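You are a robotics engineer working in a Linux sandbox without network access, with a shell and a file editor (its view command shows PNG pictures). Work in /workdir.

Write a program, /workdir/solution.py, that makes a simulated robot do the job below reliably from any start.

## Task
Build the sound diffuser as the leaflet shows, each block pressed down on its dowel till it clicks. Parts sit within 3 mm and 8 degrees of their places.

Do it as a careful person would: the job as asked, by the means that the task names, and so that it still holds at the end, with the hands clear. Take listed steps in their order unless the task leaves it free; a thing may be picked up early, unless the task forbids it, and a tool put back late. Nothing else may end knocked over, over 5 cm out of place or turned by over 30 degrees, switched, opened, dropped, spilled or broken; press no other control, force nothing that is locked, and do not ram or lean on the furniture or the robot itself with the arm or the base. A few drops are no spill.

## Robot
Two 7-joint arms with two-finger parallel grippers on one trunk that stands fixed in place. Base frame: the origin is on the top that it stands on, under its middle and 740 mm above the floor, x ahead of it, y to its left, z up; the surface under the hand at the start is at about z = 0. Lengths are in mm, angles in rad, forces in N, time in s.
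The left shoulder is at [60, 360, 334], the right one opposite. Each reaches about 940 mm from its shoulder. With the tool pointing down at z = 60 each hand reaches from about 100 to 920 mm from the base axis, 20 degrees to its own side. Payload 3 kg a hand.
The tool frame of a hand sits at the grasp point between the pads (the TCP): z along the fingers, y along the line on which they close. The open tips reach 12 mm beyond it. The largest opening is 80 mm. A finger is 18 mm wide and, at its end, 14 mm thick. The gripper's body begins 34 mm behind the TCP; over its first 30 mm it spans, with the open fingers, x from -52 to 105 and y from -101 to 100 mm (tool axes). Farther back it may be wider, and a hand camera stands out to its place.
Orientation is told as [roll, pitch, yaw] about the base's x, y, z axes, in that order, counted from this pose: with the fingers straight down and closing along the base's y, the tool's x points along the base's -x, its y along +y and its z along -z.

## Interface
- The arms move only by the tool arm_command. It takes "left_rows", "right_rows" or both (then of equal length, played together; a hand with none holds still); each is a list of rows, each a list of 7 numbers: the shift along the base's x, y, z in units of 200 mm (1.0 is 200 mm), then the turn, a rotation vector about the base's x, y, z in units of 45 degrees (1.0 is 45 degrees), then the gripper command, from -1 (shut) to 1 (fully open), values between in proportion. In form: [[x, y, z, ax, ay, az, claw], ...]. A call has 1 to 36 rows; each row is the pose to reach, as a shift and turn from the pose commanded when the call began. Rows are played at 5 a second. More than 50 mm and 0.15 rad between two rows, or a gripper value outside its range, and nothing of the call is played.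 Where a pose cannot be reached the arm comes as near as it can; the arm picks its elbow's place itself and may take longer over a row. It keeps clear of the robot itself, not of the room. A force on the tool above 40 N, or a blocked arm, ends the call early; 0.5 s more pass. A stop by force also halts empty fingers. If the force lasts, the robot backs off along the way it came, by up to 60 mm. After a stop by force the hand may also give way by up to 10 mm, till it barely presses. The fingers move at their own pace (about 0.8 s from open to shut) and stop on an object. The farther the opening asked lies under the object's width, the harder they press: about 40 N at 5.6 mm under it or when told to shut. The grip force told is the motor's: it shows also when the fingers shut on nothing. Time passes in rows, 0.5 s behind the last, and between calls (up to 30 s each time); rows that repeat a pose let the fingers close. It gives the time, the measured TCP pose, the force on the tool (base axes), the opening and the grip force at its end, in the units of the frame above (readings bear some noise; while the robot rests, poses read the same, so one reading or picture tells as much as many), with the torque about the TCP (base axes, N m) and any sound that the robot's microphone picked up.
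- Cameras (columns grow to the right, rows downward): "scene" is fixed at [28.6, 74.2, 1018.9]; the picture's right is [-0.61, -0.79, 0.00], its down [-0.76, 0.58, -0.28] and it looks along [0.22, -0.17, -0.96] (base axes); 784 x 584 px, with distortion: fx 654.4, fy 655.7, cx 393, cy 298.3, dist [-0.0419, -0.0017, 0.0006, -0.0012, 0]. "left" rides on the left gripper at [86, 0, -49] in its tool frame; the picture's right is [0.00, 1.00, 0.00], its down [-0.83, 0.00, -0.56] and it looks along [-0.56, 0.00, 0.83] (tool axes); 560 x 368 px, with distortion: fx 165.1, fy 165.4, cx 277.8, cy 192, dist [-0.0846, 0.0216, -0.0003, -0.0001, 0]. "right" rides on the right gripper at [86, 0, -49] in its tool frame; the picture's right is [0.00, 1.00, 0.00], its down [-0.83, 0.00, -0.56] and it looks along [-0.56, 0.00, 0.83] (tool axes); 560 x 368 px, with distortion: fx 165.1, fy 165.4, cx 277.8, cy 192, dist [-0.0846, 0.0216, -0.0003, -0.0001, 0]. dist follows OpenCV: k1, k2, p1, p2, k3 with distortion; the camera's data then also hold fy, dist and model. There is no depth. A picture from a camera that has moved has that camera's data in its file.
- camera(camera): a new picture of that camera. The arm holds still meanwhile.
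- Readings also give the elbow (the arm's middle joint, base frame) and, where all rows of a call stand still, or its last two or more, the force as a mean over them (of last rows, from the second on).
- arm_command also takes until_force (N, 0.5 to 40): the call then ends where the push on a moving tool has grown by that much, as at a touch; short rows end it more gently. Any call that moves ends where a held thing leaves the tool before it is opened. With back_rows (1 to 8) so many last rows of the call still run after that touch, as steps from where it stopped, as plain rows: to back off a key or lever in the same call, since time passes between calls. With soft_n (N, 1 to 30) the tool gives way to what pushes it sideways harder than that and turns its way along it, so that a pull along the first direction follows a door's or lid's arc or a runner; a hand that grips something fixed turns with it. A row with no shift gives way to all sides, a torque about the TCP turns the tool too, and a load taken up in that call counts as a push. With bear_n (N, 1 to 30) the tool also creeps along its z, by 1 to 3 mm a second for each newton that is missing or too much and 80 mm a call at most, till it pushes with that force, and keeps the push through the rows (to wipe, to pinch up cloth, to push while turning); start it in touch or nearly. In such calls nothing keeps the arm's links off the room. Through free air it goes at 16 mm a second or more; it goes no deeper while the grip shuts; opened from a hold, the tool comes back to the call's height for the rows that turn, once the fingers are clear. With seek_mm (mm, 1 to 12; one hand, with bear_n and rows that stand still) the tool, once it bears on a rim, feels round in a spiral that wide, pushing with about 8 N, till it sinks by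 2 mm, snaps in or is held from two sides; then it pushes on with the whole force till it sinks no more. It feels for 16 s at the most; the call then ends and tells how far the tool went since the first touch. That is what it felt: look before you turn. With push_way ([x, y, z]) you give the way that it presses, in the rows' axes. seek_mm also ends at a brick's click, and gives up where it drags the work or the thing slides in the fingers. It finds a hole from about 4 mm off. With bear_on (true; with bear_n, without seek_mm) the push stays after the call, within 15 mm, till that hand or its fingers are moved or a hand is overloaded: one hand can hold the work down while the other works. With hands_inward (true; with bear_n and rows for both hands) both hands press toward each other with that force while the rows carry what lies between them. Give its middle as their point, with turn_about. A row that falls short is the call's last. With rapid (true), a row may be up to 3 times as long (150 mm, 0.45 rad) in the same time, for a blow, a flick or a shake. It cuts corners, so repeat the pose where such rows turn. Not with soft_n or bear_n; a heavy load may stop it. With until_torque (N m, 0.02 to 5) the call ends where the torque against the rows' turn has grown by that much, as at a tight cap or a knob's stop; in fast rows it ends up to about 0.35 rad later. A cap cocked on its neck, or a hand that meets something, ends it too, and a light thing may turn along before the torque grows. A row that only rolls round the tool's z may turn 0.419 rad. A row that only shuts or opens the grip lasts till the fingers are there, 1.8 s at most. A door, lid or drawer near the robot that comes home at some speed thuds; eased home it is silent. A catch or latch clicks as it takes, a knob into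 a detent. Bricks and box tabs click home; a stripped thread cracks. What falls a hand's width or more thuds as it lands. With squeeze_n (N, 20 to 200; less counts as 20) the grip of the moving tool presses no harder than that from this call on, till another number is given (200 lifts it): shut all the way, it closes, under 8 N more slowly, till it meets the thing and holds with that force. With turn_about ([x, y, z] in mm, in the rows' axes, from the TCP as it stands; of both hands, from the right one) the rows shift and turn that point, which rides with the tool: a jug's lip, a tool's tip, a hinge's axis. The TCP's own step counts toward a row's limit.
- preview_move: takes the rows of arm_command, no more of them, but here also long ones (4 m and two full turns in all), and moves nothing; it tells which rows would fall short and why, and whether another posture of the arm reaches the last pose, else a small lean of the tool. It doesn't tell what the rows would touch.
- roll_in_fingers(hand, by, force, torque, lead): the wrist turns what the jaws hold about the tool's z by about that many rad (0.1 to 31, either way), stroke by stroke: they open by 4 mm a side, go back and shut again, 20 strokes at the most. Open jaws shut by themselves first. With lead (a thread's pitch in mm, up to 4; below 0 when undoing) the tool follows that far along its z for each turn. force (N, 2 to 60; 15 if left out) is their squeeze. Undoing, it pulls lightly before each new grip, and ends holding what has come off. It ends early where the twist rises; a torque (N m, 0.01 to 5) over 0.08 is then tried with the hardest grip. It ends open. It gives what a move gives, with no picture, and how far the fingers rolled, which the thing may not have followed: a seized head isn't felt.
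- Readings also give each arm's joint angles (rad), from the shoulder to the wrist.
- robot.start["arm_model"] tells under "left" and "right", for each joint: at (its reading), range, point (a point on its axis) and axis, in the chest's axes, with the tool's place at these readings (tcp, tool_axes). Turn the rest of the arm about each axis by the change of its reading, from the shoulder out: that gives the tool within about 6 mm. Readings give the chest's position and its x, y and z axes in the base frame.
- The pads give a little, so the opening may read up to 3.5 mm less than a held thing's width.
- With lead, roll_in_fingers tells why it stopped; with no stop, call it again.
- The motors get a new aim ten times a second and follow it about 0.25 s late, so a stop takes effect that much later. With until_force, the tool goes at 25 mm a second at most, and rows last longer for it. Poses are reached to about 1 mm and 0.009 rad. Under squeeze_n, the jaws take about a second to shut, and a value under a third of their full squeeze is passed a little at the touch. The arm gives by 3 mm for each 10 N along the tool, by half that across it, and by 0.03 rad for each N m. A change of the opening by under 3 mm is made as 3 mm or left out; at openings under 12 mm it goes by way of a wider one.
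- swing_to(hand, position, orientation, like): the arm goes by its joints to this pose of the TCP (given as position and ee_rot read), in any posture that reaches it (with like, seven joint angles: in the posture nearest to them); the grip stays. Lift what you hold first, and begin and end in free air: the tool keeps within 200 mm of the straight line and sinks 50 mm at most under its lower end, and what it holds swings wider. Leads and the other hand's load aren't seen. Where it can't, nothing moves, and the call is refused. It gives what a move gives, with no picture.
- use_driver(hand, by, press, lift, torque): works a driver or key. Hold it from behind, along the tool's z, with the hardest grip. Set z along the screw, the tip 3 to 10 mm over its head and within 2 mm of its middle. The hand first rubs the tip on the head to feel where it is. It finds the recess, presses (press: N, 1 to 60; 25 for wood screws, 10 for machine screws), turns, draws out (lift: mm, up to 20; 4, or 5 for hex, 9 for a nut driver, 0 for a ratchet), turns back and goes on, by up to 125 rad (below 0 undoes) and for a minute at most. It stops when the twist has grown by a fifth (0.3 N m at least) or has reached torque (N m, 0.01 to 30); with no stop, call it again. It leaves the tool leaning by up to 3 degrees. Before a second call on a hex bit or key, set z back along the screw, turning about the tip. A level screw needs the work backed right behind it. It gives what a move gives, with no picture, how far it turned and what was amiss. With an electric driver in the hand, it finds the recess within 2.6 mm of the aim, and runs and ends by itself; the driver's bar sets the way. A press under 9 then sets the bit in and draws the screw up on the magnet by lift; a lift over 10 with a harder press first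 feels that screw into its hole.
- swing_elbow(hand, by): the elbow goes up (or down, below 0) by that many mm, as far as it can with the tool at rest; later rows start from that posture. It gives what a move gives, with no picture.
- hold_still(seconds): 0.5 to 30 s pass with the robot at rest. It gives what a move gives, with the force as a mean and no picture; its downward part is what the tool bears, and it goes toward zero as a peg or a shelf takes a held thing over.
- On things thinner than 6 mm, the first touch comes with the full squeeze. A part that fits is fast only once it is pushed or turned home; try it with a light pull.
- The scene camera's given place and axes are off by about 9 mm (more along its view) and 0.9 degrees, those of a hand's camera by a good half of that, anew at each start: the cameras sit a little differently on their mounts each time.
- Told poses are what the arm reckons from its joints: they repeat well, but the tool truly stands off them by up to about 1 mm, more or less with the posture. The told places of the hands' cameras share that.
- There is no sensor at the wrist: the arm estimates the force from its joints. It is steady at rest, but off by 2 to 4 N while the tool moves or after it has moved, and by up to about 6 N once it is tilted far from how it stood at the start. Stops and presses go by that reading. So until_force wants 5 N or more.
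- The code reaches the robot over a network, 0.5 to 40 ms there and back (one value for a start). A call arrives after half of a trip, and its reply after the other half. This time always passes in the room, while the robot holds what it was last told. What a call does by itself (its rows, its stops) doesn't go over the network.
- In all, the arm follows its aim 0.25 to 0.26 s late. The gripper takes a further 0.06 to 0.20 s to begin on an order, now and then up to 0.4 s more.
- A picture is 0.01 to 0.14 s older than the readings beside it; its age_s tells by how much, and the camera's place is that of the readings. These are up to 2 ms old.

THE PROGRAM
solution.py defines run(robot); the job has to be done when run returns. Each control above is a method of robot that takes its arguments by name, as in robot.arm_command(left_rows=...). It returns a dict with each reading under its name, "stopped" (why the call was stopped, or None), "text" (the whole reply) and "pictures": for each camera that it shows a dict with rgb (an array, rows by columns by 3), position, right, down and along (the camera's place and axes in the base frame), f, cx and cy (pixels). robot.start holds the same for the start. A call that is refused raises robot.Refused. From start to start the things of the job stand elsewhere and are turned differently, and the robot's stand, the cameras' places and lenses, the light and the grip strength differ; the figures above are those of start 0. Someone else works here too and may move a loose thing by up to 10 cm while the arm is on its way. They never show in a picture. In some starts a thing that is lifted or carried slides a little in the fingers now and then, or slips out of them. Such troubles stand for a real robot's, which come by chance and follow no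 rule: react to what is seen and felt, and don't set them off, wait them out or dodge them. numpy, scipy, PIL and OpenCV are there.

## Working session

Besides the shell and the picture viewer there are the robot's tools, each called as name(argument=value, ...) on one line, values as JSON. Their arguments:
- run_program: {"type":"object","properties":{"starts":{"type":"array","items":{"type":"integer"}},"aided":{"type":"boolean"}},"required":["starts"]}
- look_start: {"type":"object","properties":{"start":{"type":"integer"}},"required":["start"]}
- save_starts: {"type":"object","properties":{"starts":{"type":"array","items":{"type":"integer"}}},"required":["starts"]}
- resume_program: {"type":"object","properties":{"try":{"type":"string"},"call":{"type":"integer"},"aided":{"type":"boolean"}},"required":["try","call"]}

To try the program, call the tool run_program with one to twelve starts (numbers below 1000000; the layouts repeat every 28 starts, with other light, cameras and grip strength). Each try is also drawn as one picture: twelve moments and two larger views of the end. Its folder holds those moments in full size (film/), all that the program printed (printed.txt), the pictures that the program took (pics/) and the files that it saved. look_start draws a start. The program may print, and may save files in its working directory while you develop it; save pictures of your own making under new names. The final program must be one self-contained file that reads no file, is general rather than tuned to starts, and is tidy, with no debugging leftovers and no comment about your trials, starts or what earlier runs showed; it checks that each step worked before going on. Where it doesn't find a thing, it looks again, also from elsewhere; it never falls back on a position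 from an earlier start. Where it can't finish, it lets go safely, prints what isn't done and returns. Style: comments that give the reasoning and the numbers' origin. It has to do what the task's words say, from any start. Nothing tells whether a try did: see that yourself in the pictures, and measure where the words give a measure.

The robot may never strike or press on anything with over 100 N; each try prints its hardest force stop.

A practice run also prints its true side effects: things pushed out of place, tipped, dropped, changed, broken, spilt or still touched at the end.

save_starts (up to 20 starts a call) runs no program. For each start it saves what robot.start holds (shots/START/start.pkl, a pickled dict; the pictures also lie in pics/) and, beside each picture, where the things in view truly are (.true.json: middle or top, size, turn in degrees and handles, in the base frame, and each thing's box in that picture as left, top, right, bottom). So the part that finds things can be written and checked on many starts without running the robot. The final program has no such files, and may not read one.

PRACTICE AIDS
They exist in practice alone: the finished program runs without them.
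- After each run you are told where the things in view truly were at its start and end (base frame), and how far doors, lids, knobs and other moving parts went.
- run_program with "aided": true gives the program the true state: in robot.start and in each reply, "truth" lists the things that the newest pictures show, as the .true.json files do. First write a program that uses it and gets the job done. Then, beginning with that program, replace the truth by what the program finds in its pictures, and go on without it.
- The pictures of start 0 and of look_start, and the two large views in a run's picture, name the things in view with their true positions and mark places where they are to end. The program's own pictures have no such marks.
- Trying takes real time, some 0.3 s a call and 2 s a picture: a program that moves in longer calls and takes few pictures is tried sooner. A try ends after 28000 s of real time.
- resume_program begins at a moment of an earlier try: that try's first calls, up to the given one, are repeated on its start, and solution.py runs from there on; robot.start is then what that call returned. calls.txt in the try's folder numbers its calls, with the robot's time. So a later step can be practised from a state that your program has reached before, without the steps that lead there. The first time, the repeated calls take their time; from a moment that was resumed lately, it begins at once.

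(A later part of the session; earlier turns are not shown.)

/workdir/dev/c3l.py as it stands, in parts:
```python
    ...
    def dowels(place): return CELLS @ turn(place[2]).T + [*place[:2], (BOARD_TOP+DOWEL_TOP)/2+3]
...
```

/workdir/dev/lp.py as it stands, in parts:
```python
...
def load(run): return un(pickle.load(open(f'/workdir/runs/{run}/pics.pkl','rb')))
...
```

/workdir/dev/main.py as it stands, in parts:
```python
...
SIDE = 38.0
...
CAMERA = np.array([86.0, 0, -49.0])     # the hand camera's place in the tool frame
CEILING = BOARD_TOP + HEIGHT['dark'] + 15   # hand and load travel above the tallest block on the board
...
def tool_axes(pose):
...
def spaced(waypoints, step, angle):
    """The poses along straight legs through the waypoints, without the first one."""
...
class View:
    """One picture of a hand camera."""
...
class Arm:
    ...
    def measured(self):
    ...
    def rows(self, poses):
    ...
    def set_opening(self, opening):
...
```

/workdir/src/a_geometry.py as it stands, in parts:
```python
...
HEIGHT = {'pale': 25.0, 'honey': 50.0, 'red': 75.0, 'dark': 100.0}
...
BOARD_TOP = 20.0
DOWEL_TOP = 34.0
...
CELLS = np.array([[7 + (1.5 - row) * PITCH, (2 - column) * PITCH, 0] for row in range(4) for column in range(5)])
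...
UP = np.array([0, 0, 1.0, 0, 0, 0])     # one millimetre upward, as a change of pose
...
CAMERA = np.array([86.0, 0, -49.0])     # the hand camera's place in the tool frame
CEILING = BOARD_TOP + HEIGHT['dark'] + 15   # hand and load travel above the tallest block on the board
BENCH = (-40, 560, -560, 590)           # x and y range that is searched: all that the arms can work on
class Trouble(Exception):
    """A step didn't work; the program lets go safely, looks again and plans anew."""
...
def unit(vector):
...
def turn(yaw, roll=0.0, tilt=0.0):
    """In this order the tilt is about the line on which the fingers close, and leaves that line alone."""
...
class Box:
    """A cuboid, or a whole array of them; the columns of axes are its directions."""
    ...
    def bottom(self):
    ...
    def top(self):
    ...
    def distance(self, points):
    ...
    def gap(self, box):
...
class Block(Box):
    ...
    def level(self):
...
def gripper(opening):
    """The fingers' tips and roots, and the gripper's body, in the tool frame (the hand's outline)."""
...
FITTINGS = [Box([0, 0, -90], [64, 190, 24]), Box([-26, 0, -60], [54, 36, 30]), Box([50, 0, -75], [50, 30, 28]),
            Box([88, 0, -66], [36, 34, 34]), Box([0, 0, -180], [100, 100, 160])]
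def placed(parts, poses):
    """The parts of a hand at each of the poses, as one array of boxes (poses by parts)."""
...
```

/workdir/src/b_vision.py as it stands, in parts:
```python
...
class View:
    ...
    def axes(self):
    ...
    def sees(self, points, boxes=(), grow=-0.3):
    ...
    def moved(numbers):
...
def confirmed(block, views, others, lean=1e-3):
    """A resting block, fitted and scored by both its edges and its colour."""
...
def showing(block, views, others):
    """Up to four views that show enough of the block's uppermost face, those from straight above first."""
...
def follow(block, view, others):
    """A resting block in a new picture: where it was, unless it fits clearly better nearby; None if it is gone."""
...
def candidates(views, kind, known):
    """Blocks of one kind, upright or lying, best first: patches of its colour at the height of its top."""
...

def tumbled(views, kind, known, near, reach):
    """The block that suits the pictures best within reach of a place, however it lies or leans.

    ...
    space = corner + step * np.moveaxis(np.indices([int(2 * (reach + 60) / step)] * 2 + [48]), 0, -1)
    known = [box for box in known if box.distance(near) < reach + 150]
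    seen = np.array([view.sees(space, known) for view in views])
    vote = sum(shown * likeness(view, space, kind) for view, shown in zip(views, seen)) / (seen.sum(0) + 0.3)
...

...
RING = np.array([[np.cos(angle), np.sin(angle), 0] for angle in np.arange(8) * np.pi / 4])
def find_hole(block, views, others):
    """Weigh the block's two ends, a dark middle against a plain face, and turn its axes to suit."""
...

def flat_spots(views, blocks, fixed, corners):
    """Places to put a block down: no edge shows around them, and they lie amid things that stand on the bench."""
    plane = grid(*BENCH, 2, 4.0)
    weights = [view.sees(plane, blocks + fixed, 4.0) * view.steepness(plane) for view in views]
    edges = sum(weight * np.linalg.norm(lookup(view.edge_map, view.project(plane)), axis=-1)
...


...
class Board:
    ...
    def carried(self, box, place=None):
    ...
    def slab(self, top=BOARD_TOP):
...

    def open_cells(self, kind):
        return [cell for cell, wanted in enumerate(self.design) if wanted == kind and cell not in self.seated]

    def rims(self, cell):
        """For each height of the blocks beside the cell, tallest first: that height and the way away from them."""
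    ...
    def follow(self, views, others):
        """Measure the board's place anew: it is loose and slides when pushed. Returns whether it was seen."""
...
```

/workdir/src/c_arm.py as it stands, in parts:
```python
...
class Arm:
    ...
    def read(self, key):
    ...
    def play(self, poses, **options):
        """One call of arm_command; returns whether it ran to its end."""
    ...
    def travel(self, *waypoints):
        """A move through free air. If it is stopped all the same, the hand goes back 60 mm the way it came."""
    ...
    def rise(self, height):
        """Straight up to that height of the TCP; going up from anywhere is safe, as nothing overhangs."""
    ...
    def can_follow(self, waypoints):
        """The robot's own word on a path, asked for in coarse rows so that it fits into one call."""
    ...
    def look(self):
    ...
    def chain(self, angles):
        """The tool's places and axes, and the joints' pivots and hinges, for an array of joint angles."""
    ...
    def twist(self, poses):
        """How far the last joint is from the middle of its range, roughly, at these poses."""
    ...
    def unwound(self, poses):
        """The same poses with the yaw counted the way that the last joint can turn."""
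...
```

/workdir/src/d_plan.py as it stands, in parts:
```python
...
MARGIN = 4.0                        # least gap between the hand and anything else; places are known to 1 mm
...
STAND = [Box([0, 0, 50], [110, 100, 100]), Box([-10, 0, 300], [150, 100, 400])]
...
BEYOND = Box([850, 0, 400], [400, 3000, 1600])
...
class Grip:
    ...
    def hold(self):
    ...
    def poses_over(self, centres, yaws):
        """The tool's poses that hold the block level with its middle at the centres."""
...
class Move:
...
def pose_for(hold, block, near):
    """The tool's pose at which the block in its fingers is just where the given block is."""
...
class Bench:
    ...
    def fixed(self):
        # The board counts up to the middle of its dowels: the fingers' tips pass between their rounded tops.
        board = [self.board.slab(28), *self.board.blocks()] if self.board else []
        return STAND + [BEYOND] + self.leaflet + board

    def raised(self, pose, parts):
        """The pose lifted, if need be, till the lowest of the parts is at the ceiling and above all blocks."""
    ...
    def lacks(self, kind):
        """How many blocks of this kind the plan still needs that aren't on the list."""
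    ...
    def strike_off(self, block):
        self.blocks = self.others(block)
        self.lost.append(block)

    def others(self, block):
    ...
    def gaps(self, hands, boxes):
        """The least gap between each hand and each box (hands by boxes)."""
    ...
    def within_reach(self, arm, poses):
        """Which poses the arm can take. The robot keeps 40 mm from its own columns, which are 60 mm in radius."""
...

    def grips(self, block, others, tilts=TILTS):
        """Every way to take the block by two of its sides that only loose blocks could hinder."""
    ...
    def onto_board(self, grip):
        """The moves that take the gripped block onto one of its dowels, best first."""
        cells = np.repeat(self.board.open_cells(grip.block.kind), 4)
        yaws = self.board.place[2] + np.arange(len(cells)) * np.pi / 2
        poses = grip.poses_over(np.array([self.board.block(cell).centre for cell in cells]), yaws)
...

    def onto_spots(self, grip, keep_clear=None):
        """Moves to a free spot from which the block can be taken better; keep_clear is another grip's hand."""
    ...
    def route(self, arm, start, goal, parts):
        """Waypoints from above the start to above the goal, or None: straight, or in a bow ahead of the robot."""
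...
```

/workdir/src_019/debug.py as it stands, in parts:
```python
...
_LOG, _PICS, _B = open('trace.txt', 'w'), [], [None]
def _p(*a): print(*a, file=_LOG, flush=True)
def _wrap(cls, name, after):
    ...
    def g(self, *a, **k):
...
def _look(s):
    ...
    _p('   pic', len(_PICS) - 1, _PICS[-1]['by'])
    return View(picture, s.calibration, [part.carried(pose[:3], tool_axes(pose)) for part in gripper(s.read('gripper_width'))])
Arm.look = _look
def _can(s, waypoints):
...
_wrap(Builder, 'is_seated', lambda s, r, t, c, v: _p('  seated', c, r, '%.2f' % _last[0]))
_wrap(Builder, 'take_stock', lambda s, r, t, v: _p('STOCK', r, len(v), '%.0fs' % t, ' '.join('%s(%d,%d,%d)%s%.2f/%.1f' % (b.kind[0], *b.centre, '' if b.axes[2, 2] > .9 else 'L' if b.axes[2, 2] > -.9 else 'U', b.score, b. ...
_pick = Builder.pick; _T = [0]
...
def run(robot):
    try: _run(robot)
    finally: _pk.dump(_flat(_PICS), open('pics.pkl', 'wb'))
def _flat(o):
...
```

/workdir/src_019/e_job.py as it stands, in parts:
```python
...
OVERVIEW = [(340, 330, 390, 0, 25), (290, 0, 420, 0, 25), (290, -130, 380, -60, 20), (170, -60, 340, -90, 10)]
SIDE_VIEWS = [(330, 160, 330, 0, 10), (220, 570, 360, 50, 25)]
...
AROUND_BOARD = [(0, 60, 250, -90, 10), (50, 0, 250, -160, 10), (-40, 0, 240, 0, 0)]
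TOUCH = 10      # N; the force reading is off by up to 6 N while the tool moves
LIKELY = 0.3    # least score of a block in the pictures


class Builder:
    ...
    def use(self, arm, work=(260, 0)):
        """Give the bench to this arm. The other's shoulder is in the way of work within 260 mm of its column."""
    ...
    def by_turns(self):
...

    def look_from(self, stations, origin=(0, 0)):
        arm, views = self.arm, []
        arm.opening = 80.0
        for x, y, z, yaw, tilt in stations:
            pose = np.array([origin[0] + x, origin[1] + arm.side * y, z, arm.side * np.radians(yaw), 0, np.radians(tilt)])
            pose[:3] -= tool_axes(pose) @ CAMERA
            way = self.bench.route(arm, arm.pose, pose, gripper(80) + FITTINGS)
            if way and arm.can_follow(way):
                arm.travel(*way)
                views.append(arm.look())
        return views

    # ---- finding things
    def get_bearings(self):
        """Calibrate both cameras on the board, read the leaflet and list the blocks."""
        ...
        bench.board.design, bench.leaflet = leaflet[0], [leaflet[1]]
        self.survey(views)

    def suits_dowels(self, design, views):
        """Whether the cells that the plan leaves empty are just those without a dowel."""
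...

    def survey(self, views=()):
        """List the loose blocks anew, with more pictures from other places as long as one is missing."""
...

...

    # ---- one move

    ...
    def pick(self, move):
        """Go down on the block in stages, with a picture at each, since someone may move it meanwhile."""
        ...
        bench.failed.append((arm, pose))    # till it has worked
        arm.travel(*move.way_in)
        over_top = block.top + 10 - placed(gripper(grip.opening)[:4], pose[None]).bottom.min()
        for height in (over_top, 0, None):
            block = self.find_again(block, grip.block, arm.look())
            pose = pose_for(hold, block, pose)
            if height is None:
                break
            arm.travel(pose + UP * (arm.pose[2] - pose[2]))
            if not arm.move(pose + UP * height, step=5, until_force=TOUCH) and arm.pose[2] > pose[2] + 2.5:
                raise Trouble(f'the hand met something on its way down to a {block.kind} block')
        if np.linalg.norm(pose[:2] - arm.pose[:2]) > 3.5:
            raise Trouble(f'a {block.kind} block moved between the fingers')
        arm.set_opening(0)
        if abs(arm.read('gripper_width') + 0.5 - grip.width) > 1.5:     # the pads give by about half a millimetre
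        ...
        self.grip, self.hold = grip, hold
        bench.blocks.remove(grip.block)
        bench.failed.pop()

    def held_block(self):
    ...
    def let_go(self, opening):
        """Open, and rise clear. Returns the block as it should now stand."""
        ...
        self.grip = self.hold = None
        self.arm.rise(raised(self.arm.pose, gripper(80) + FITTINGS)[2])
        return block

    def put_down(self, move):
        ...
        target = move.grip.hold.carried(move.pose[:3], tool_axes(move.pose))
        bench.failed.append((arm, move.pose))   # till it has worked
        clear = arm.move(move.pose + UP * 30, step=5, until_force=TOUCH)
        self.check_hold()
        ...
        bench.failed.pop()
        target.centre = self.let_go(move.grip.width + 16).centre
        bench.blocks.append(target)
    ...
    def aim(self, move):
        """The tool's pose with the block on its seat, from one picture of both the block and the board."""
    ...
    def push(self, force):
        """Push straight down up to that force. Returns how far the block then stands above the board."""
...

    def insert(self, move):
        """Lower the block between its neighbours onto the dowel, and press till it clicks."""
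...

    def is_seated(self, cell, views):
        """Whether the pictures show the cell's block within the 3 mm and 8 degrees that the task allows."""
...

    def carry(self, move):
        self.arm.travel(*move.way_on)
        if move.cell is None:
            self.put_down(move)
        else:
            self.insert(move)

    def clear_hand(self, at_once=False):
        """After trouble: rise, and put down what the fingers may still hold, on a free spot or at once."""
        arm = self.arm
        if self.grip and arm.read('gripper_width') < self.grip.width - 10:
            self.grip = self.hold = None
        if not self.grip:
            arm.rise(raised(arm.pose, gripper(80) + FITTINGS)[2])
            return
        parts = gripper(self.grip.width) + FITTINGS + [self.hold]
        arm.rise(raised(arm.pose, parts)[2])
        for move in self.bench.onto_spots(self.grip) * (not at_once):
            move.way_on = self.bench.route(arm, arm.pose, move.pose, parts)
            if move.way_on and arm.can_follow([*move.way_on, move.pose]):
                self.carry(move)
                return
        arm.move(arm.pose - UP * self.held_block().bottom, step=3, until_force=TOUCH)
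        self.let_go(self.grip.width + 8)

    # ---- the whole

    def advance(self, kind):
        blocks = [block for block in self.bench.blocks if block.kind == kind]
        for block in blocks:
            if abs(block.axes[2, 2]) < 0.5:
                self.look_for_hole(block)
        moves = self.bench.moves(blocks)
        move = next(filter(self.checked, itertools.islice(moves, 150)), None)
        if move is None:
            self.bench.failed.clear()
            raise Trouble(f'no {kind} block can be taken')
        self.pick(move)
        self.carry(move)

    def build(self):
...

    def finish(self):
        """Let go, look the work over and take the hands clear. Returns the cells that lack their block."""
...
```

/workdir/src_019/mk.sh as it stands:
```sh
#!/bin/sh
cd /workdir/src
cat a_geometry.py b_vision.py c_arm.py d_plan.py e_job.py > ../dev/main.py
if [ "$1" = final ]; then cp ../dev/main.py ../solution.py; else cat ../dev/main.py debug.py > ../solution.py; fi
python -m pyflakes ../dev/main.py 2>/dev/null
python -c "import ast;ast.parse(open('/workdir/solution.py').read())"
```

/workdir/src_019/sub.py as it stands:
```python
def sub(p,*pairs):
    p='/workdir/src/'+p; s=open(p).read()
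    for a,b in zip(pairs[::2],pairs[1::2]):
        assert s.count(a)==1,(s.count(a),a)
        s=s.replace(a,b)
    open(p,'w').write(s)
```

```bash
cd /workdir/src; cat > /tmp/e2.py <<'E'
import sys; sys.path.insert(0,'/workdir/src')
from sub import sub
s=open('/workdir/src/e_job.py').read()
a=s.index("    def survey(self, views=()):"); b=s.index("    # ---- one move")
s=s[:a]+'''    def list_blocks(self, views):
        """The first list of the loose blocks; none has fallen yet, so they all lie level."""
        bench = self.bench
        for kind in reversed(HEIGHT):   # tall ones first, as they hide the low ones
            for block in candidates(views, kind, bench.solids()):
                if block.score > CERTAIN and bench.lacks(kind) and bench.could_be(block):
                    bench.blocks.append(block)
        for block in bench.blocks:
            find_hole(block, views, bench.solids(block))

    def take_stock(self, views):
        """Follow the board, and strike off the blocks that are no longer as they are listed."""
        bench, board = self.bench, self.bench.board
        board.follow(closest(views, board.place, 3), [])
        for block in bench.blocks:
            best = showing(block, views, bench.solids(block))
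            found = confirmed(block, best, bench.solids(block)) if best else block
            if found.score < LIKELY or np.linalg.norm((found.centre - block.centre)[:2]) > 5:
                bench.strike_off(block)

    def look_around(self, place):
        """Close-ups of a place from all sides; the other arm helps out where one reaches too few of them."""
        views = []
        for arm in sorted(self.arms, key=lambda a: np.linalg.norm((a.shoulder - place)[:2]) - 250 * (a is self.arm)):
            if len(views) < 3:
                self.use(arm, place)
                views += self.look_from([(x, y, z + place[2], *angles) for x, y, z, *angles in AROUND_BLOCK], place)
        return views

    def search(self, kind, views, in_vain):
        """Take close-ups of the likeliest place for a lacking block, and list the block if they bear it out."""
        bench, solids = self.bench, self.bench.solids()
        guesses = candidates(views, kind, solids)
        guesses += [tumbled(views, kind, solids, lost.centre, 130) for lost in bench.lost if lost.kind == kind]
        guess = max(filter(bench.could_be, guesses), default=None,
                    key=lambda g: g.score - 0.3 * sum(np.linalg.norm(g.centre - place) < 30 for place in in_vain))
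        if guess is None:
            in_vain.append(np.full(3, np.inf))
            return
        views += self.look_around(guess.centre)
        block = tumbled(views, kind, solids, guess.centre, 45)
        if block.score > CERTAIN and bench.could_be(block):
            find_hole(block, views, solids)
            bench.blocks.append(block)
        else:
            in_vain.append(guess.centre)

    def survey(self, views):
        """Search for the blocks that the list lacks, from more places if need be, and find the free spots."""
        bench = self.bench
        elsewhere = list(zip(self.by_turns(), (SIDE_VIEWS, SIDE_VIEWS + OVERVIEW)))
        for kind in reversed(HEIGHT):
            in_vain = []
            while bench.lacks(kind) and len(in_vain) < 4:
                if in_vain and elsewhere:
                    arm, stations = elsewhere.pop(0)
                    self.use(arm)
                    views += self.look_from(stations)
                self.search(kind, views, in_vain)
        bench.lost = [block for block in bench.lost if bench.lacks(block.kind)]
        columns = np.array([arm.shoulder[:2] for arm in self.arms])
        corners = np.array([*columns, *(box.centre[:2] for box in bench.solids())])
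        spots = flat_spots(views, bench.blocks, bench.solids(), corners)
        bench.spots = spots[np.linalg.norm(spots[:, None, :2] - columns, axis=-1).min(1) > 190]

    def find_again(self, block, listed, view):
        """A loose block in a new picture; it is struck off the list if it is gone or has moved."""
        found = follow(block, view, self.bench.solids(listed))
        if found is None or np.linalg.norm(found.centre - listed.centre) > 8:
            self.bench.strike_off(listed)
            raise Trouble(f'a {block.kind} block is no longer where it was')
        return found

    def look_for_hole(self, block):
        """Look at the block's ends till it is clear which of them has the hole."""
        ends = [end for end in (block.axes[:, 2], -block.axes[:, 2]) if end[2] > -0.5]
        for arm, end, yaw in itertools.product(self.by_turns(), ends, (0, -90)):
            if block.sure >= 1:
                return
            self.use(arm)
            x, y, z = block.centre + end * [160, 160, 100] + [0, 0, 210]
            for view in self.look_from([(x, arm.side * y, max(z, 230), yaw, 25)]):
                seen = self.find_again(block, block, view)
                find_hole(seen, [view], self.bench.solids(block))
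                block.axes, block.sure = seen.axes, seen.sure

'''+s[b:]
open('/workdir/src/e_job.py','w').write(s)
sub('e_job.py',
"""LIKELY = 0.3    # least score of a block in the pictures
""","""LIKELY = 0.3    # least score of a block that is expected in the pictures
CERTAIN = 0.45  # and of one that is to be added to the list
""",
"""TOUCH = 10 """,
"""# And these from a block's middle: they show three or four of its sides as well as its top.
AROUND_BLOCK = [(-130, 0, 220, 0, 0), (10, 130, 230, 0, 25), (110, 0, 230, -90, 25), (10, -130, 230, -45, 25)]
TOUCH = 10 """,
"""        self.survey(views)

    def suits""","""        self.list_blocks(views)
        self.survey(views)

    def suits""",
"""        arm.travel(*move.way_in)
        over_top = block.top + 10 - placed(gripper(grip.opening)[:4], pose[None]).bottom.min()
        for height in (over_top, 0, None):
            block = self.find_again(block, grip.block, arm.look())
            pose = pose_for(hold, block, pose)
            if height is None:
                break
            arm.travel(pose + UP * (arm.pose[2] - pose[2]))
            if not arm.move(pose + UP * height, step=5, until_force=TOUCH) and arm.pose[2] > pose[2] + 2.5:
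                raise Trouble(f'the hand met something on its way down to a {block.kind} block')
""","""        arm.travel(*move.way_in)
        bench.strike_off(block)             # so that it is measured anew if this fails
        over_top = block.top + 10 - placed(gripper(grip.opening)[:4], pose[None]).bottom.min()
        back = np.r_[turn(*pose[3:5])[:, 2], 0, 0, 0] / np.cos(pose[4])     # upward, along the gripped faces
        for height in (over_top, 0, None):
            block = self.find_again(block, grip.block, arm.look())
            pose = pose_for(hold, block, pose)
            if height is None:
                break
            arm.travel(pose + back * over_top + UP * (arm.pose[2] - pose[2] - over_top))
            if not arm.move(pose + back * height, step=5, until_force=TOUCH) and arm.pose[2] > pose[2] + 2.5:
                raise Trouble(f'the hand met something on its way down to a {block.kind} block')
""",
"""        bench.blocks.remove(grip.block)
        bench.failed.pop()
""","""        bench.lost.pop()
        bench.failed.pop()
""",
"self.arm.rise(raised(self.arm.pose, gripper(80) + FITTINGS)[2])\n        return block",
"self.arm.rise(self.bench.raised(self.arm.pose, gripper(80) + FITTINGS)[2])\n        return block",
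"""        bench.failed.append((arm, move.pose))   # till it has worked
        clear =""","""        arm.travel(*move.way_on)
        clear =""",
"""        bench.failed.pop()
        target.centre""","""        target.centre""")
s=open('/workdir/src/e_job.py').read()
a=s.index("    def insert(self, move):"); b=s.index("    def is_seated(")
s=s[:a]+'''    def press(self):
        """Push a block that is on its dowel till the catch takes, which it does at 20 to 30 N."""
        for force in (26, 34):
            if not self.arm.clicked:
                self.push(force)

    def insert(self, move):
        """Lower the block between its neighbours onto the dowel, and press till it clicks."""
        arm, board = self.arm, self.bench.board
        dowel = DOWEL_TOP - BOARD_TOP
        way = [np.r_[0.7 * away, height + past, 0, 0, 0] for height, away in board.rims(move.cell) for past in (5, -3)]
        way += [UP * (dowel + 5), UP * -4]
        arm.travel(*move.way_on)
        seat = self.aim(move)
        arm.travel(seat + way[0] + UP * (arm.pose[2] - seat[2] - way[0][2]))
        arm.move(seat + way[0] + 3 * UP, step=5, until_force=TOUCH)
        for attempt in range(7):
            # If it didn't go in, the aim is off by more than the picture shows: try round about.
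            seat = self.aim(move) + np.r_[0.8 * RING[3 * attempt % 8] * (attempt > 0), 0, 0, 0]
            arm.travel(seat + way[0])
            arm.move(*(seat + offset for offset in way[1:]), step=2.5, until_force=12)
            short = self.held_block().bottom - BOARD_TOP
            if short > dowel + 4 and attempt > 1:       # again on a neighbour's rim: feel for the gap
                arm.play(np.tile(arm.pose, (3, 1)), bear_n=14, seek_mm=3, push_way=[0, 0, -1])
                short = self.push(12)
            if 5 < short < dowel + 4:                   # on the dowel's chamfer it may just need another push
                short = self.push(16)
            if 5 < short < dowel + 4:                   # on its tip: feel for the hole
                arm.play(np.tile(arm.pose, (3, 1)), bear_n=16, seek_mm=3, push_way=[0, 0, -1])
                short = self.held_block().bottom - BOARD_TOP
            if short <= 5:
                self.press()
            if arm.clicked:
                return
            arm.rise(seat[2] + way[0][2])
        move.grip.block.sure = 0    # it may be upside down after all
        raise Trouble(f'a {self.hold.kind} block would not go down on its dowel')

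    def leave_seated(self, move):
        board = self.bench.board
        block = self.let_go(move.grip.width + 4)
        board.seated.add(move.cell)
        view = self.arm.look()
        board.follow([view], self.bench.blocks)
        if not self.is_seated(move.cell, [view]):
            board.seated.remove(move.cell)
            self.bench.lost.append(block)
            raise Trouble(f'a {block.kind} block is not on its dowel after the press')

'''+s[b:]
a=s.index("    def carry(self, move):"); b=s.index("    def finish(")
s=s[:a]+'''    def carry(self, move):
        self.bench.failed.append((self.arm, move.pose))     # till it has worked
        self.arm.clicked = False
        if move.cell is None:
            self.put_down(move)
        else:
            if move.cell == self.bench.board.threaded(move.grip.block):
                # It fell onto its dowel and may have clicked already, so it isn't lifted: square it and press.
                self.arm.move(self.aim(move), step=2.5, until_force=12)
                self.press()
            else:
                self.insert(move)
            self.leave_seated(move)
        self.bench.failed.pop()

    def clear_hand(self, at_once=False):
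        """After trouble: rise, and put down what the fingers may still hold, on a free spot or at once."""
        arm, bench = self.arm, self.bench
        if self.grip and arm.read('gripper_width') < self.grip.width - 10:
            bench.lost.append(self.held_block())
            del bench.failed[-1:]   # a slip says nothing against the goal
            self.grip = self.hold = None
        if not self.grip:           # a fallen block may lie on top of the others
            arm.rise(bench.raised(arm.pose, gripper(80) + FITTINGS)[2] + 50 * (arm.pose[2] < 200))
            return
        parts = gripper(self.grip.width) + FITTINGS + [self.hold]
        arm.rise(bench.raised(arm.pose, parts)[2])
        for move in bench.onto_spots(self.grip) * (not at_once):
            move.way_on = bench.route(arm, arm.pose, move.pose, parts)
            if move.way_on and arm.can_follow([*move.way_on, move.pose]):
                self.carry(move)
                return
        arm.move(arm.pose - UP * self.held_block().bottom, step=3, until_force=TOUCH)
        bench.lost.append(self.let_go(self.grip.width + 8))

    # ---- the whole

    def advance(self, kind):
        """One move towards the blocks of this kind; any that has fallen onto the board is dealt with first."""
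        bench = self.bench
        strays = [block for block in bench.blocks if bench.board.slab(200).gap(block) < 3]
        blocks = [block for block in bench.blocks if block.kind == kind]
        for block in strays + blocks:
            self.look_for_hole(block)
        for _ in range(2):      # poses that have failed are tried again only if nothing else is left
            moves = itertools.chain(*(bench.moves([stray], None if stray.kind == kind else []) for stray in strays),
                                    bench.moves(blocks))
            for move in filter(self.checked, itertools.islice(moves, 150)):
                self.pick(move)
                self.carry(move)
                return
            bench.failed.clear()
        raise Trouble(f'no {kind} block can be taken')

    def build(self):
        self.get_bearings()
        board, troubles, upset = self.bench.board, 0, False
        for _ in range(80):     # 18 blocks, a few second grips, and ample spare
            kind = next((kind for kind in HEIGHT if board.open_cells(kind)), None)
            if kind is None:
                return
            try:
                if upset:
                    self.use(self.by_turns()[0])
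                    self.clear_hand()
                    views = self.look_from(OVERVIEW)
                    self.take_stock(views)
                    self.survey(views)
                    upset = False
                before = len(board.seated)
                self.advance(kind)
                troubles *= len(board.seated) == before
            except (Trouble, self.robot.Refused) as trouble:
                print(f'{trouble}; looking again')
                troubles, upset = troubles + 1, True
                if troubles == 8:
                    break
        raise Trouble(f'the {kind} blocks could not all be put on')

'''+s[b:]
open('/workdir/src/e_job.py','w').write(s)

sub('b_vision.py',
'''def tumbled(views''','''def closest(views, place, count):
    return sorted(views, key=lambda view: np.linalg.norm(view.eye - [*place[:2], 0]))[:count]


def tumbled(views''',
"""    known = [box for box in known if box.distance(near) < reach + 150]
""","""    views, known = closest(views, near, 6), [box for box in known if box.distance(near) < reach + 150]
""",
"def flat_spots(views, blocks, fixed, corners):","def flat_spots(views, blocks, solids, corners):",
"view.sees(plane, blocks + fixed, 4.0)","view.sees(plane, solids, 4.0)",
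'''    def open_cells(self, kind):''','''    def dowels(self):
        """The bare dowels, as boxes so slim that a hand which keeps its margin from them just passes the real ones."""
        return [self.carried(Box(CELLS[cell] + [0, 0, 14], [4, 4, 28])) for kind in HEIGHT for cell in self.open_cells(kind)]

    def threaded(self, block):
        """The open cell on whose dowel the block sits, if there is one."""
        return next((cell for cell in self.open_cells(block.kind)
                     if block.axes[2, 2] > 0.99 and np.linalg.norm(block.centre - self.block(cell).centre) < 7), None)

    def open_cells(self, kind):''')
sub('d_plan.py',
"""        # The board counts up to the middle of its dowels: the fingers' tips pass between their rounded tops.
        board = [self.board.slab(28), *self.board.blocks()] if self.board else []
        return STAND + [BEYOND] + self.leaflet + board
""","""        board = [self.board.slab(), *self.board.dowels(), *self.board.blocks()] if self.board else []
        return STAND + [BEYOND] + self.leaflet + board

    def solids(self, but=None):
        \"\"\"What may hide a block in the pictures.\"\"\"
        return [self.board.slab(), *self.board.blocks(), *self.leaflet, *self.others(but)]

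    def could_be(self, block):
        \"\"\"Whether there is room for a block that the pictures seem to show.\"\"\"
        return block.bottom > -8 and all(box.gap(block) > -4 for box in self.solids())
""",
"""        self.blocks = self.others(block)
        self.lost.append(block)
""","""        if block in self.blocks:
            self.blocks = self.others(block)
            self.lost.append(block)
""",
"""        cells = np.repeat(self.board.open_cells(grip.block.kind), 4)
""","""        if self.board.threaded(grip.block) is not None:
            return [Move(grip, grip.pose, self.board.threaded(grip.block))]
        cells = [cell for cell in self.board.open_cells(grip.block.kind) for _ in range(4)
                 if all(self.board.block(cell).distance(other.centre * [1, 1, 0] + BOARD_TOP * UP[:3]) > 0 for other in self.others(grip.block))]
""")
E
python /tmp/e2.py; sed -n '/def onto_board/,/def route/p' d_plan.py
```

```text
    def onto_board(self, grip):
        """The moves that take the gripped block onto one of its dowels, best first."""
        if self.board.threaded(grip.block) is not None:
            return [Move(grip, grip.pose, self.board.threaded(grip.block))]
        cells = [cell for cell in self.board.open_cells(grip.block.kind) for _ in range(4)
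                 if all(self.board.block(cell).distance(other.centre * [1, 1, 0] + BOARD_TOP * UP[:3]) > 0 for other in self.others(grip.block))]
        yaws = self.board.place[2] + np.arange(len(cells)) * np.pi / 2
        poses = grip.poses_over(np.array([self.board.block(cell).centre for cell in cells]), yaws)
        gaps = self.room(grip, poses, 4)
        costs = (np.abs(poses[:, 3] - grip.pose[3]) + np.abs(grip.arm.twist(poses))) / 2 + np.maximum(0, 7 - gaps)
        costs += np.linalg.norm(poses[:, :2] - grip.pose[:2], axis=1) / 200
        return [Move(grip, poses[k], int(cells[k])) for k in np.argsort(costs) if gaps[k] > MARGIN][:3]

    def onto_spots(self, grip, keep_clear=None):
        """Moves to a free spot from which the block can be taken better; keep_clear is another grip's hand."""
        others = self.others(grip.block)
        level = grip.hold.carried(np.zeros(3), tool_axes(np.r_[0, 0, 0, 0, 0, grip.put_tilt]))
        radius = np.linalg.norm(np.abs(level.axes[:2]) @ level.half)
        spots = self.spots * [1, 1, 0] + [0, 0, level.centre[2] - level.bottom]
        free = np.min([box.distance(spots * [1, 1, 0]) for box in self.fixed() + self.uneven + others], 0) - radius
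        if keep_clear is not None:
            free = np.minimum(free, keep_clear.distance(spots[:, None, None] * [1, 1, 0] + [0, 0, level.top - level.bottom]).min((1, 2)) - radius)
        # Room around a spot counts up to 50 mm, and a tall block wants more towards the board. Near is better, too.
        to_board = self.board.slab().distance(spots * [1, 1, 0])
        order = np.argsort(to_board / 15 - np.minimum(np.minimum(free, to_board - (level.top - level.bottom)), 50))
        tried, moves = [], []
        for spot in spots[order[free[order] > 10]]:
            if len(tried) == 20 or len(moves) > 3:
                break
            if any(np.linalg.norm(spot - earlier) < 40 for earlier in tried):
                continue
            tried.append(spot)
            poses = grip.poses_over(np.tile(spot, (12, 1)), np.arange(12) * np.pi / 6)
            gaps = self.room(grip, poses, 16)
            costs = np.abs(grip.arm.twist(poses)) + np.abs(poses[:, 3] - grip.pose[3]) / 2 + np.maximum(0, 15 - gaps) / 2
            # An upright block should then be free for an upright hand, a lying one for a hand that stands it up.
            tilts, count = (TILTS[:1], 2) if grip.upright else (TILTS[np.abs(TILTS) > 0.5], 8)
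            for k in [k for k in np.argsort(costs) if gaps[k] > MARGIN][:count]:
                there = grip.hold.carried(poses[k, :3], tool_axes(poses[k]))
                onward = [after.cost for after in self.grips(there, others, tilts) if after.upright and not after.blockers]
                if onward:
                    moves.append((len(tried) + costs[k] / 2 + onward[0], Move(grip, poses[k])))
        return [move for _, move in sorted(moves, key=lambda entry: entry[0])][:3]

    def moves(self, blocks, keep_clear=None, depth=2):
        """The moves that bring one of the blocks nearer to the board (or out of a hand's way), best first."""
        grips = [grip for block in blocks for grip in self.grips(block, self.others(block))]
        # A block that needs a second grip anyway goes first, while the board beside it is still low.
        easy = {grip.block for grip in grips if grip.rank == 0}
        free = sorted((grip for grip in grips if not grip.blockers),    # and changing arms takes time
                      key=lambda g: (g.block in easy, g.rank, g.cost + 2 * (g.arm.facing is not None)))
        searched = []
        for grip in free:
            direct = self.onto_board(grip) if grip.rank == 0 and keep_clear is None else []
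            yield from direct
            sort = grip.arm, grip.block, grip.put_tilt, grip.upright
            if searched.count(sort) < 2 and (grip.rank > 0 or keep_clear is not None):
                searched.append(sort)
                yield from self.onto_spots(grip, keep_clear)
        for grip in [grip for grip in free if grip.rank == 0 and grip.put_tilt and keep_clear is None][:4]:
            yield from self.onto_spots(grip)
        cleared = []
        for grip in sorted((grip for grip in grips if grip.blockers and depth), key=lambda g: (len(g.blockers) + g.rank, g.cost)):
            if grip.blockers not in cleared and len(cleared) < 4:
                cleared.append(grip.blockers)
                hand = placed(gripper(grip.opening) + FITTINGS, grip.pose[None])
                yield from self.moves(grip.blockers, hand, depth - 1)

    def route(self, arm, start, goal, parts):
```

```bash
cd /workdir/src; cat > /tmp/e3.py <<'E'
import sys; sys.path.insert(0,'/workdir/src')
from sub import sub
sub('d_plan.py',
"""        if self.board.threaded(grip.block) is not None:
            return [Move(grip, grip.pose, self.board.threaded(grip.block))]
        cells = [cell for cell in self.board.open_cells(grip.block.kind) for _ in range(4)
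                 if all(self.board.block(cell).distance(other.centre * [1, 1, 0] + BOARD_TOP * UP[:3]) > 0 for other in self.others(grip.block))]
        yaws = self.board.place[2] + np.arange(len(cells)) * np.pi / 2
        poses = grip.poses_over(np.array([self.board.block(cell).centre for cell in cells]), yaws)
""","""        board = self.board
        if board.threaded(grip.block) is not None:
            return [Move(grip, grip.pose, board.threaded(grip.block))]
        shafts = {cell: board.carried(Box(CELLS[cell], [SIDE, SIDE, 600])) for cell in board.open_cells(grip.block.kind)}
        cells = np.repeat([cell for cell in shafts if all(shafts[cell].gap(b) > 0 for b in self.others(grip.block))], 4)
        if not len(cells):
            return []
        yaws = board.place[2] + np.arange(len(cells)) * np.pi / 2
        poses = grip.poses_over(np.array([board.block(cell).centre for cell in cells]), yaws)
""",
'''    def onto_spots(self, grip, keep_clear=None):
        """Moves to a free spot from which the block can be taken better; keep_clear is another grip's hand."""
''','''    def onto_spots(self, grip, clear_of=()):
        """Moves to a free spot from which the block can be taken better, clear of the parts of another hand."""
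''',
"""        spots = self.spots * [1, 1, 0] + [0, 0, level.centre[2] - level.bottom]
        free = np.min([box.distance(spots * [1, 1, 0]) for box in self.fixed() + self.uneven + others], 0) - radius
        if keep_clear is not None:
            free = np.minimum(free, keep_clear.distance(spots[:, None, None] * [1, 1, 0] + [0, 0, level.top - level.bottom]).min((1, 2)) - radius)
        # Room around a spot counts up to 50 mm, and a tall block wants more towards the board. Near is better, too.
        to_board = self.board.slab().distance(spots * [1, 1, 0])
        order = np.argsort(to_board / 15 - np.minimum(np.minimum(free, to_board - (level.top - level.bottom)), 50))
""","""        tall = level.top - level.bottom
        feet, spots, tops = (self.spots * [1, 1, 0] + [0, 0, z] for z in (0, tall / 2, tall))
        free = np.min([box.distance(feet) for box in self.fixed() + self.uneven + others]
                      + [part.distance(tops) for part in clear_of], 0) - radius
        # Room around a spot counts up to 50 mm, and a tall block wants more towards the board. Near the board is
        # better, too, but not between the arms' columns, where each arm is in the other's way.
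        to_board = self.board.slab().distance(feet)
        room = np.minimum(np.minimum(free, to_board - tall), 50)
        order = np.argsort(to_board / 15 + np.maximum(0, 130 - feet[:, 0]) / 3 - room)
""",
'''    def moves(self, blocks, keep_clear=None, depth=2):
        """The moves that bring one of the blocks nearer to the board (or out of a hand's way), best first."""
''','''    def moves(self, blocks, clear_of=None, depth=2):
        """The moves that bring one of the blocks nearer to its dowel, or else just aside, best first."""
''',
"""            direct = self.onto_board(grip) if grip.rank == 0 and keep_clear is None else []
            yield from direct
            sort = grip.arm, grip.block, grip.put_tilt, grip.upright
            if searched.count(sort) < 2 and (grip.rank > 0 or keep_clear is not None):
                searched.append(sort)
                yield from self.onto_spots(grip, keep_clear)
        for grip in [grip for grip in free if grip.rank == 0 and grip.put_tilt and keep_clear is None][:4]:
""","""            sort = grip.arm, grip.block, grip.put_tilt, grip.upright
            if grip.rank == 0 and clear_of is None:
                yield from self.onto_board(grip)
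            elif searched.count(sort) < 2:
                searched.append(sort)
                yield from self.onto_spots(grip, clear_of or ())
        for grip in [grip for grip in free if grip.rank == 0 and grip.put_tilt and clear_of is None][:4]:
""",
"""                hand = placed(gripper(grip.opening) + FITTINGS, grip.pose[None])
""","""                hand = [part.carried(grip.pose[:3], tool_axes(grip.pose)) for part in gripper(grip.opening) + FITTINGS]
""")
sub('e_job.py',
"""            moves = itertools.chain(*(bench.moves([stray], None if stray.kind == kind else []) for stray in strays),
                                    bench.moves(blocks))
""","""            moves = itertools.chain(bench.moves([stray for stray in strays if stray.kind == kind]),
                                    bench.moves(strays, clear_of=[]), bench.moves(blocks))
""",
"""        if not self.grip:           # a fallen block may lie on top of the others
            arm.rise(bench.raised(arm.pose, gripper(80) + FITTINGS)[2] + 50 * (arm.pose[2] < 200))
""","""        if not self.grip:           # higher than usual, as a fallen block may lie on top of the others
            arm.rise(max(bench.raised(arm.pose, gripper(80) + FITTINGS)[2], CEILING + 70))
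""")
sub('debug.py',
"""_wrap(Builder, 'take_stock', lambda s, r, t, v: _p('STOCK', r, len(v),""","""_wrap(Builder, 'take_stock', lambda s, r, t, v: _p('  lost', [(b.kind, b.centre.round()) for b in s.bench.lost]))
def _truth(b):
    T = [t for p in _PICS[-4:] for t in p['truth'] or [] if t['name'].startswith(b.kind) and 'block' in t['name']]
    if not T: return ''
    c = [np.r_[t['centre'][:2], np.mean(t['foot_top_z'])] for t in T]; k = np.linalg.norm(np.array(c) - b.centre, axis=1).argmin()
    return 'TRUE d %s tilt %s' % (c[k] - b.centre, T[k]['tilt'])
_tumbled = tumbled
def tumbled(views, kind, known, near, reach):
    t = _tm.process_time(); b = _tumbled(views, kind, known, near, reach)
    _p('  tumbled', kind, 'pics', len(_PICS), 'n', len(views), near, reach, '->', b.centre, 'tilt %.0f lean %.0f score %.2f' % (np.degrees(np.arccos(min(1, abs(b.axes[2, 2])))), np.degrees(np.arccos(min(1, np.abs(b.axes[2]).max()))), b.score), '%.0fs' % (_tm.process_time() - t), _truth(b))
    _CALLS.append(dict(views=[v.index for v in views], kind=kind, known=_cp.deepcopy(known), near=near, reach=reach, found=_cp.deepcopy(b), pics=len(_PICS)))
    return b
_CALLS = []
_carry = Builder.carry; _rng = [None]; DROP = 0.0
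def _drop(s, move):
    if _rng[0] is None: _rng[0] = np.random.default_rng(int(abs(s.robot.start['pictures']['scene']['position'][0]) * 1000))
    rng, arm = _rng[0], s.arm
    if _sys._getframe(1).f_code.co_name == 'advance' and rng.random() < DROP and len(_DROPS) < 10:
        poses = spaced([arm.pose, *[w for w in move.way_on for _ in range(2)], move.pose + UP * 16], 40, 0.13)
        mode = rng.random(); n = len(spaced([arm.pose, *[w for w in move.way_on for _ in range(2)]], 40, 0.13))
        k = min(n, rng.integers(3, 10)) if mode < 0.5 else rng.integers(3, n + 1) if mode < 0.8 else rng.integers(n, len(poses) + 1)
        poses = poses[:k + 1][:36]; rows = arm.rows(poses); key = next(iter(rows))
        if k >= n: rows[key] += [rows[key][-1][:] for _ in range(min(3, 36 - len(poses)))]
        for row in rows[key][-2:]: row[6] = (move.grip.width + 8) / 40 - 1
        arm.reply = s.robot.arm_command(**rows); arm.pose = arm.measured(); arm.set_opening(move.grip.width + 8)
        _p('DROP', move.grip.block.kind, 'row', k, n, 'at', s.held_block().centre); _DROPS.append(1)
        arm.move(arm.pose + UP * 25); s.bench.lost.append(s.held_block()); s.grip = s.hold = None
        raise Trouble('test drop')
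    return _carry(s, move)
_DROPS = []; Builder.carry = _drop
_wrap(Builder, 'survey', lambda s, r, t, v: _p('STOCK', [s.bench.lacks(k) for k in HEIGHT], len(v),""",
"""    return View(picture, s.calibration, [part.carried(pose[:3], tool_axes(pose)) for part in gripper(s.read('gripper_width'))])
""","""    v = View(picture, s.calibration, [part.carried(pose[:3], tool_axes(pose)) for part in gripper(s.read('gripper_width'))]); v.index = len(_PICS) - 1
    return v
""",
"finally: _pk.dump(_flat(_PICS), open('pics.pkl', 'wb'))","finally: _pk.dump(_flat(_PICS), open('pics.pkl', 'wb')); _pk.dump(_flat(_CALLS), open('calls.pkl', 'wb'))")
sub('mk.sh','''cat ../dev/main.py debug.py > ../solution.py; fi''','''cat ../dev/main.py debug.py | sed "s/DROP = 0.0/DROP = ${1:-0}/" > ../solution.py; fi''')
E
python /tmp/e3.py; ./mk.sh 0.4; cd ../dev; cat o4.py; cat > r1.py <<'E'
from o1 import *
B=Builder(Fake); bench=B.bench
board,leaflet,blocks,spots,_=pickle.load(open('../data/bench/0.pkl','rb')); bench.board,bench.leaflet=board,leaflet
for x in range(0,600,60):
    row=[]
    for y in range(-540,580,60):
        n=[]
        for arm in B.arms:
            P=[]
            for dx,dy,z,yaw,tilt in AROUND_BLOCK:
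                pose=np.array([x+dx,y+arm.side*dy,z+20,arm.side*np.radians(yaw),0,np.radians(tilt)]); pose[:3]-=tool_axes(pose)@CAMERA; P.append(pose)
            P=np.array(P); ok=bench.within_reach(arm,P)&(bench.gaps(placed(gripper(80)+FITTINGS,P),bench.fixed()).min(1)>4); n.append(ok.sum())
        row.append('%d%d'%tuple(n))
    print('%4d'%x,*row)
E
python r1.py
```

```text
from o1 import *
def dry(s):
    B=Builder(Fake); b=B.bench; b.board,b.leaflet,b.blocks,b.spots,hubs=pickle.load(open(f'../data/bench/{s}.pkl','rb'))
    for a,h in zip(B.arms,hubs): a.can_follow=lambda w:True; a.facing=0
    def use(arm,work=None):
        if arm is not B.arm: B.arms[0].facing=B.arms[1].facing=0; arm.facing=None; B.arm=arm; arm.pose=np.array([420,arm.side*560,400,arm.side*.5,0,0]); use.n+=1
    use.n=0; B.use=use; txt=[]; t0=time.time(); n=0
    for kind in HEIGHT:
        while b.board.open_cells(kind) and n<28:
            t=time.time(); n+=1
            m=next(filter(B.checked,itertools.islice(b.moves([x for x in b.blocks if x.kind==kind]),150)),None)
            if m is None: pickle.dump((b.board,b.leaflet,b.blocks,b.spots,kind),open(f'../data/stuck{s}.pkl','wb')); print(s,'STUCK',kind,[x.centre for x in b.blocks if x.kind==kind],' '.join(txt),flush=True); return
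            g=m.grip; b.blocks.remove(g.block); d='%s%s(%d,%d)%d'%(g.arm.name[0].upper(),g.block.kind[0],*g.block.centre[:2],round(np.degrees(g.pose[5])))
            if m.cell is None:
                b.blocks.append(g.hold.carried(m.pose[:3],tool_axes(m.pose))); txt.append(d+'>(%d,%d)%d%s'%(*b.blocks[-1].centre[:2],round(np.degrees(m.pose[5])),'' if g.upright else 'L'))
            else:
                b.board.seated.add(m.cell)
                if abs(g.pose[5])>.1 or V: txt.append(d)
            g.arm.pose=m.way_on[-1]
    print(s,n,'sw',use.n,'%ds'%(time.time()-t0),' '.join(txt),flush=True)
V=len(sys.argv)==2
for s in map(int,sys.argv[1:]): dry(s)
   0 10 00 00 00 00 00 01 00 00 00 00 00 10 00 00 00 00 00 01
  60 10 00 00 00 01 01 10 10 11 11 11 01 01 10 10 00 00 00 01
 120 10 10 00 01 11 21 21 22 22 33 22 22 12 12 11 10 00 01 01
 180 10 11 11 21 21 22 22 23 33 33 33 32 22 22 12 12 11 11 01
 240 10 21 31 31 31 33 33 34 44 44 44 43 33 33 13 13 13 12 01
 300 30 30 31 31 31 32 33 44 44 44 44 44 33 23 13 13 13 03 03
 360 40 30 31 32 32 32 43 43 44 44 44 34 34 23 23 23 13 03 04
 420 40 40 40 42 32 32 32 32 32 33 23 23 23 23 23 23 04 04 04
 480 10 10 10 10 11 11 11 11 11 11 11 11 11 11 11 01 01 01 01
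 540 10 10 10 10 11 11 11 11 11 11 11 11 11 11 11 01 01 01 01
```

```bash
cd /workdir/src; cat > /tmp/e4.py <<'E'
import sys; sys.path.insert(0,'/workdir/src')
from sub import sub
sub('d_plan.py',
'''    def grips(self, block''','''    def viewpoints(self, arm, place, side):
        """A few poses from which the camera sees the place from about that side (an angle), best first."""
        aside, radius, height, yaw, tilt = np.array(list(itertools.product(
            (0, 0.4, -0.4), (140, 80), (220, 290), np.arange(12) * np.pi / 6, (0, 0.44)))).T
        back = np.c_[radius * np.cos(side + aside), radius * np.sin(side + aside), height]
        poses = arm.unwound(np.c_[place + back, yaw, 0 * yaw, tilt])
        poses[:, :3] -= tool_axes(poses) @ CAMERA
        sight = -(unit(back)[:, None] @ tool_axes(poses))[:, 0]     # in the tool frame
        good = (sight @ CAMERA_AXIS > np.cos(0.65)) & (sight[:, 0] > -0.72)     # in the picture, short of the fingers
        good &= self.within_reach(arm, poses)
        costs = np.abs(aside) + height / radius / 2 + np.abs(arm.twist(poses)) / 3 + np.abs(poses[:, 3] - arm.pose[3]) / 6
        clear = self.gaps(placed(gripper(80) + FITTINGS, poses), self.fixed()).min(1) > 2 * MARGIN
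        return [poses[k] for k in np.argsort(costs) if good[k] and clear[k]][:4]

    def grips(self, block''')
sub('a_geometry.py',
"""CEILING = ""","""CAMERA_AXIS = np.array([-0.56, 0, 0.83])    # and the way that it looks
CEILING = """)
sub('e_job.py',
"""# And these from a block's middle: they show three or four of its sides as well as its top.
AROUND_BLOCK = [(-130, 0, 220, 0, 0), (10, 130, 230, 0, 25), (110, 0, 230, -90, 25), (10, -130, 230, -45, 25)]
""","",
"""    def look_from(self, stations, origin=(0, 0)):
        arm, views = self.arm, []
        arm.opening = 80.0
        for x, y, z, yaw, tilt in stations:
""",'''    def look_from_any(self, poses):
        """A list with the picture from the first of the poses that the arm gets to, or an empty one."""
        arm = self.arm
        arm.opening = 80.0
        for pose in poses:
            way = self.bench.route(arm, arm.pose, pose, gripper(80) + FITTINGS)
            if way and arm.can_follow(way):
                arm.travel(*way)
                return [arm.look()]
        return []

    def look_from(self, stations, origin=(0, 0)):
        arm, views = self.arm, []
        for x, y, z, yaw, tilt in stations:
''',
"""            way = self.bench.route(arm, arm.pose, pose, gripper(80) + FITTINGS)
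            if way and arm.can_follow(way):
                arm.travel(*way)
                views.append(arm.look())
        return views
""","""            views += self.look_from_any([pose])
        return views
""",
"""        views = []
        for arm in sorted(self.arms, key=lambda a: np.linalg.norm((a.shoulder - place)[:2]) - 250 * (a is self.arm)):
            if len(views) < 3:
                self.use(arm, place)
                views += self.look_from([(x, y, z + place[2], *angles) for x, y, z, *angles in AROUND_BLOCK], place)
        return views
""","""        views = {}
        for arm, side in itertools.product(self.by_turns(), np.arange(4) * np.pi / 2):
            poses = [] if views.get(side) else self.bench.viewpoints(arm, place, side)
            if poses and (arm is self.arm or sum(map(len, views.values())) < 3):
                self.use(arm, place)
                views[side] = self.look_from_any(poses)
        return sum(views.values(), [])
""",
"""        for arm, end, yaw in itertools.product(self.by_turns(), ends, (0, -90)):
            if block.sure >= 1:
                return
            self.use(arm)
            x, y, z = block.centre + end * [160, 160, 100] + [0, 0, 210]
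            for view in self.look_from([(x, arm.side * y, max(z, 230), yaw, 25)]):
""","""        for arm, end in itertools.product(self.by_turns(), ends):
            if block.sure >= 1:
                return
            poses = self.bench.viewpoints(arm, block.centre + end * block.half[2], np.arctan2(end[1], end[0]))
            if poses:
                self.use(arm, block.centre)
            for view in self.look_from_any(poses):
""")
E
python /tmp/e4.py; ./mk.sh 0.4; cd ../dev; cat > r1.py <<'E'
from o1 import *
B=Builder(Fake); bench=B.bench
board,leaflet,blocks,spots,_=pickle.load(open('../data/bench/0.pkl','rb')); bench.board,bench.leaflet=board,leaflet
t=time.time()
for x in range(0,600,90):
    row=[]
    for y in range(-540,580,90):
        row.append('%d%d'%tuple(sum(bool(bench.viewpoints(arm,np.array([x,y,20.]),s*np.pi/2)) for s in range(4)) for arm in B.arms))
    print('%4d'%x,*row,flush=True)
print(time.time()-t)
E
python r1.py
```

```text
   0 41 31 32 33 34 33 44 33 43 33 23 13 14
  90 30 32 32 33 33 44 33 44 33 33 23 23 03
 180 42 42 33 44 44 44 44 44 44 44 33 24 24
 270 42 44 44 44 44 44 44 44 44 44 44 44 24
 360 42 44 44 44 44 44 44 44 44 44 44 44 24
 450 42 43 44 44 44 44 44 44 44 44 44 34 24
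 540 42 42 44 44 44 44 44 44 44 44 44 24 24
92.71657395362854
```

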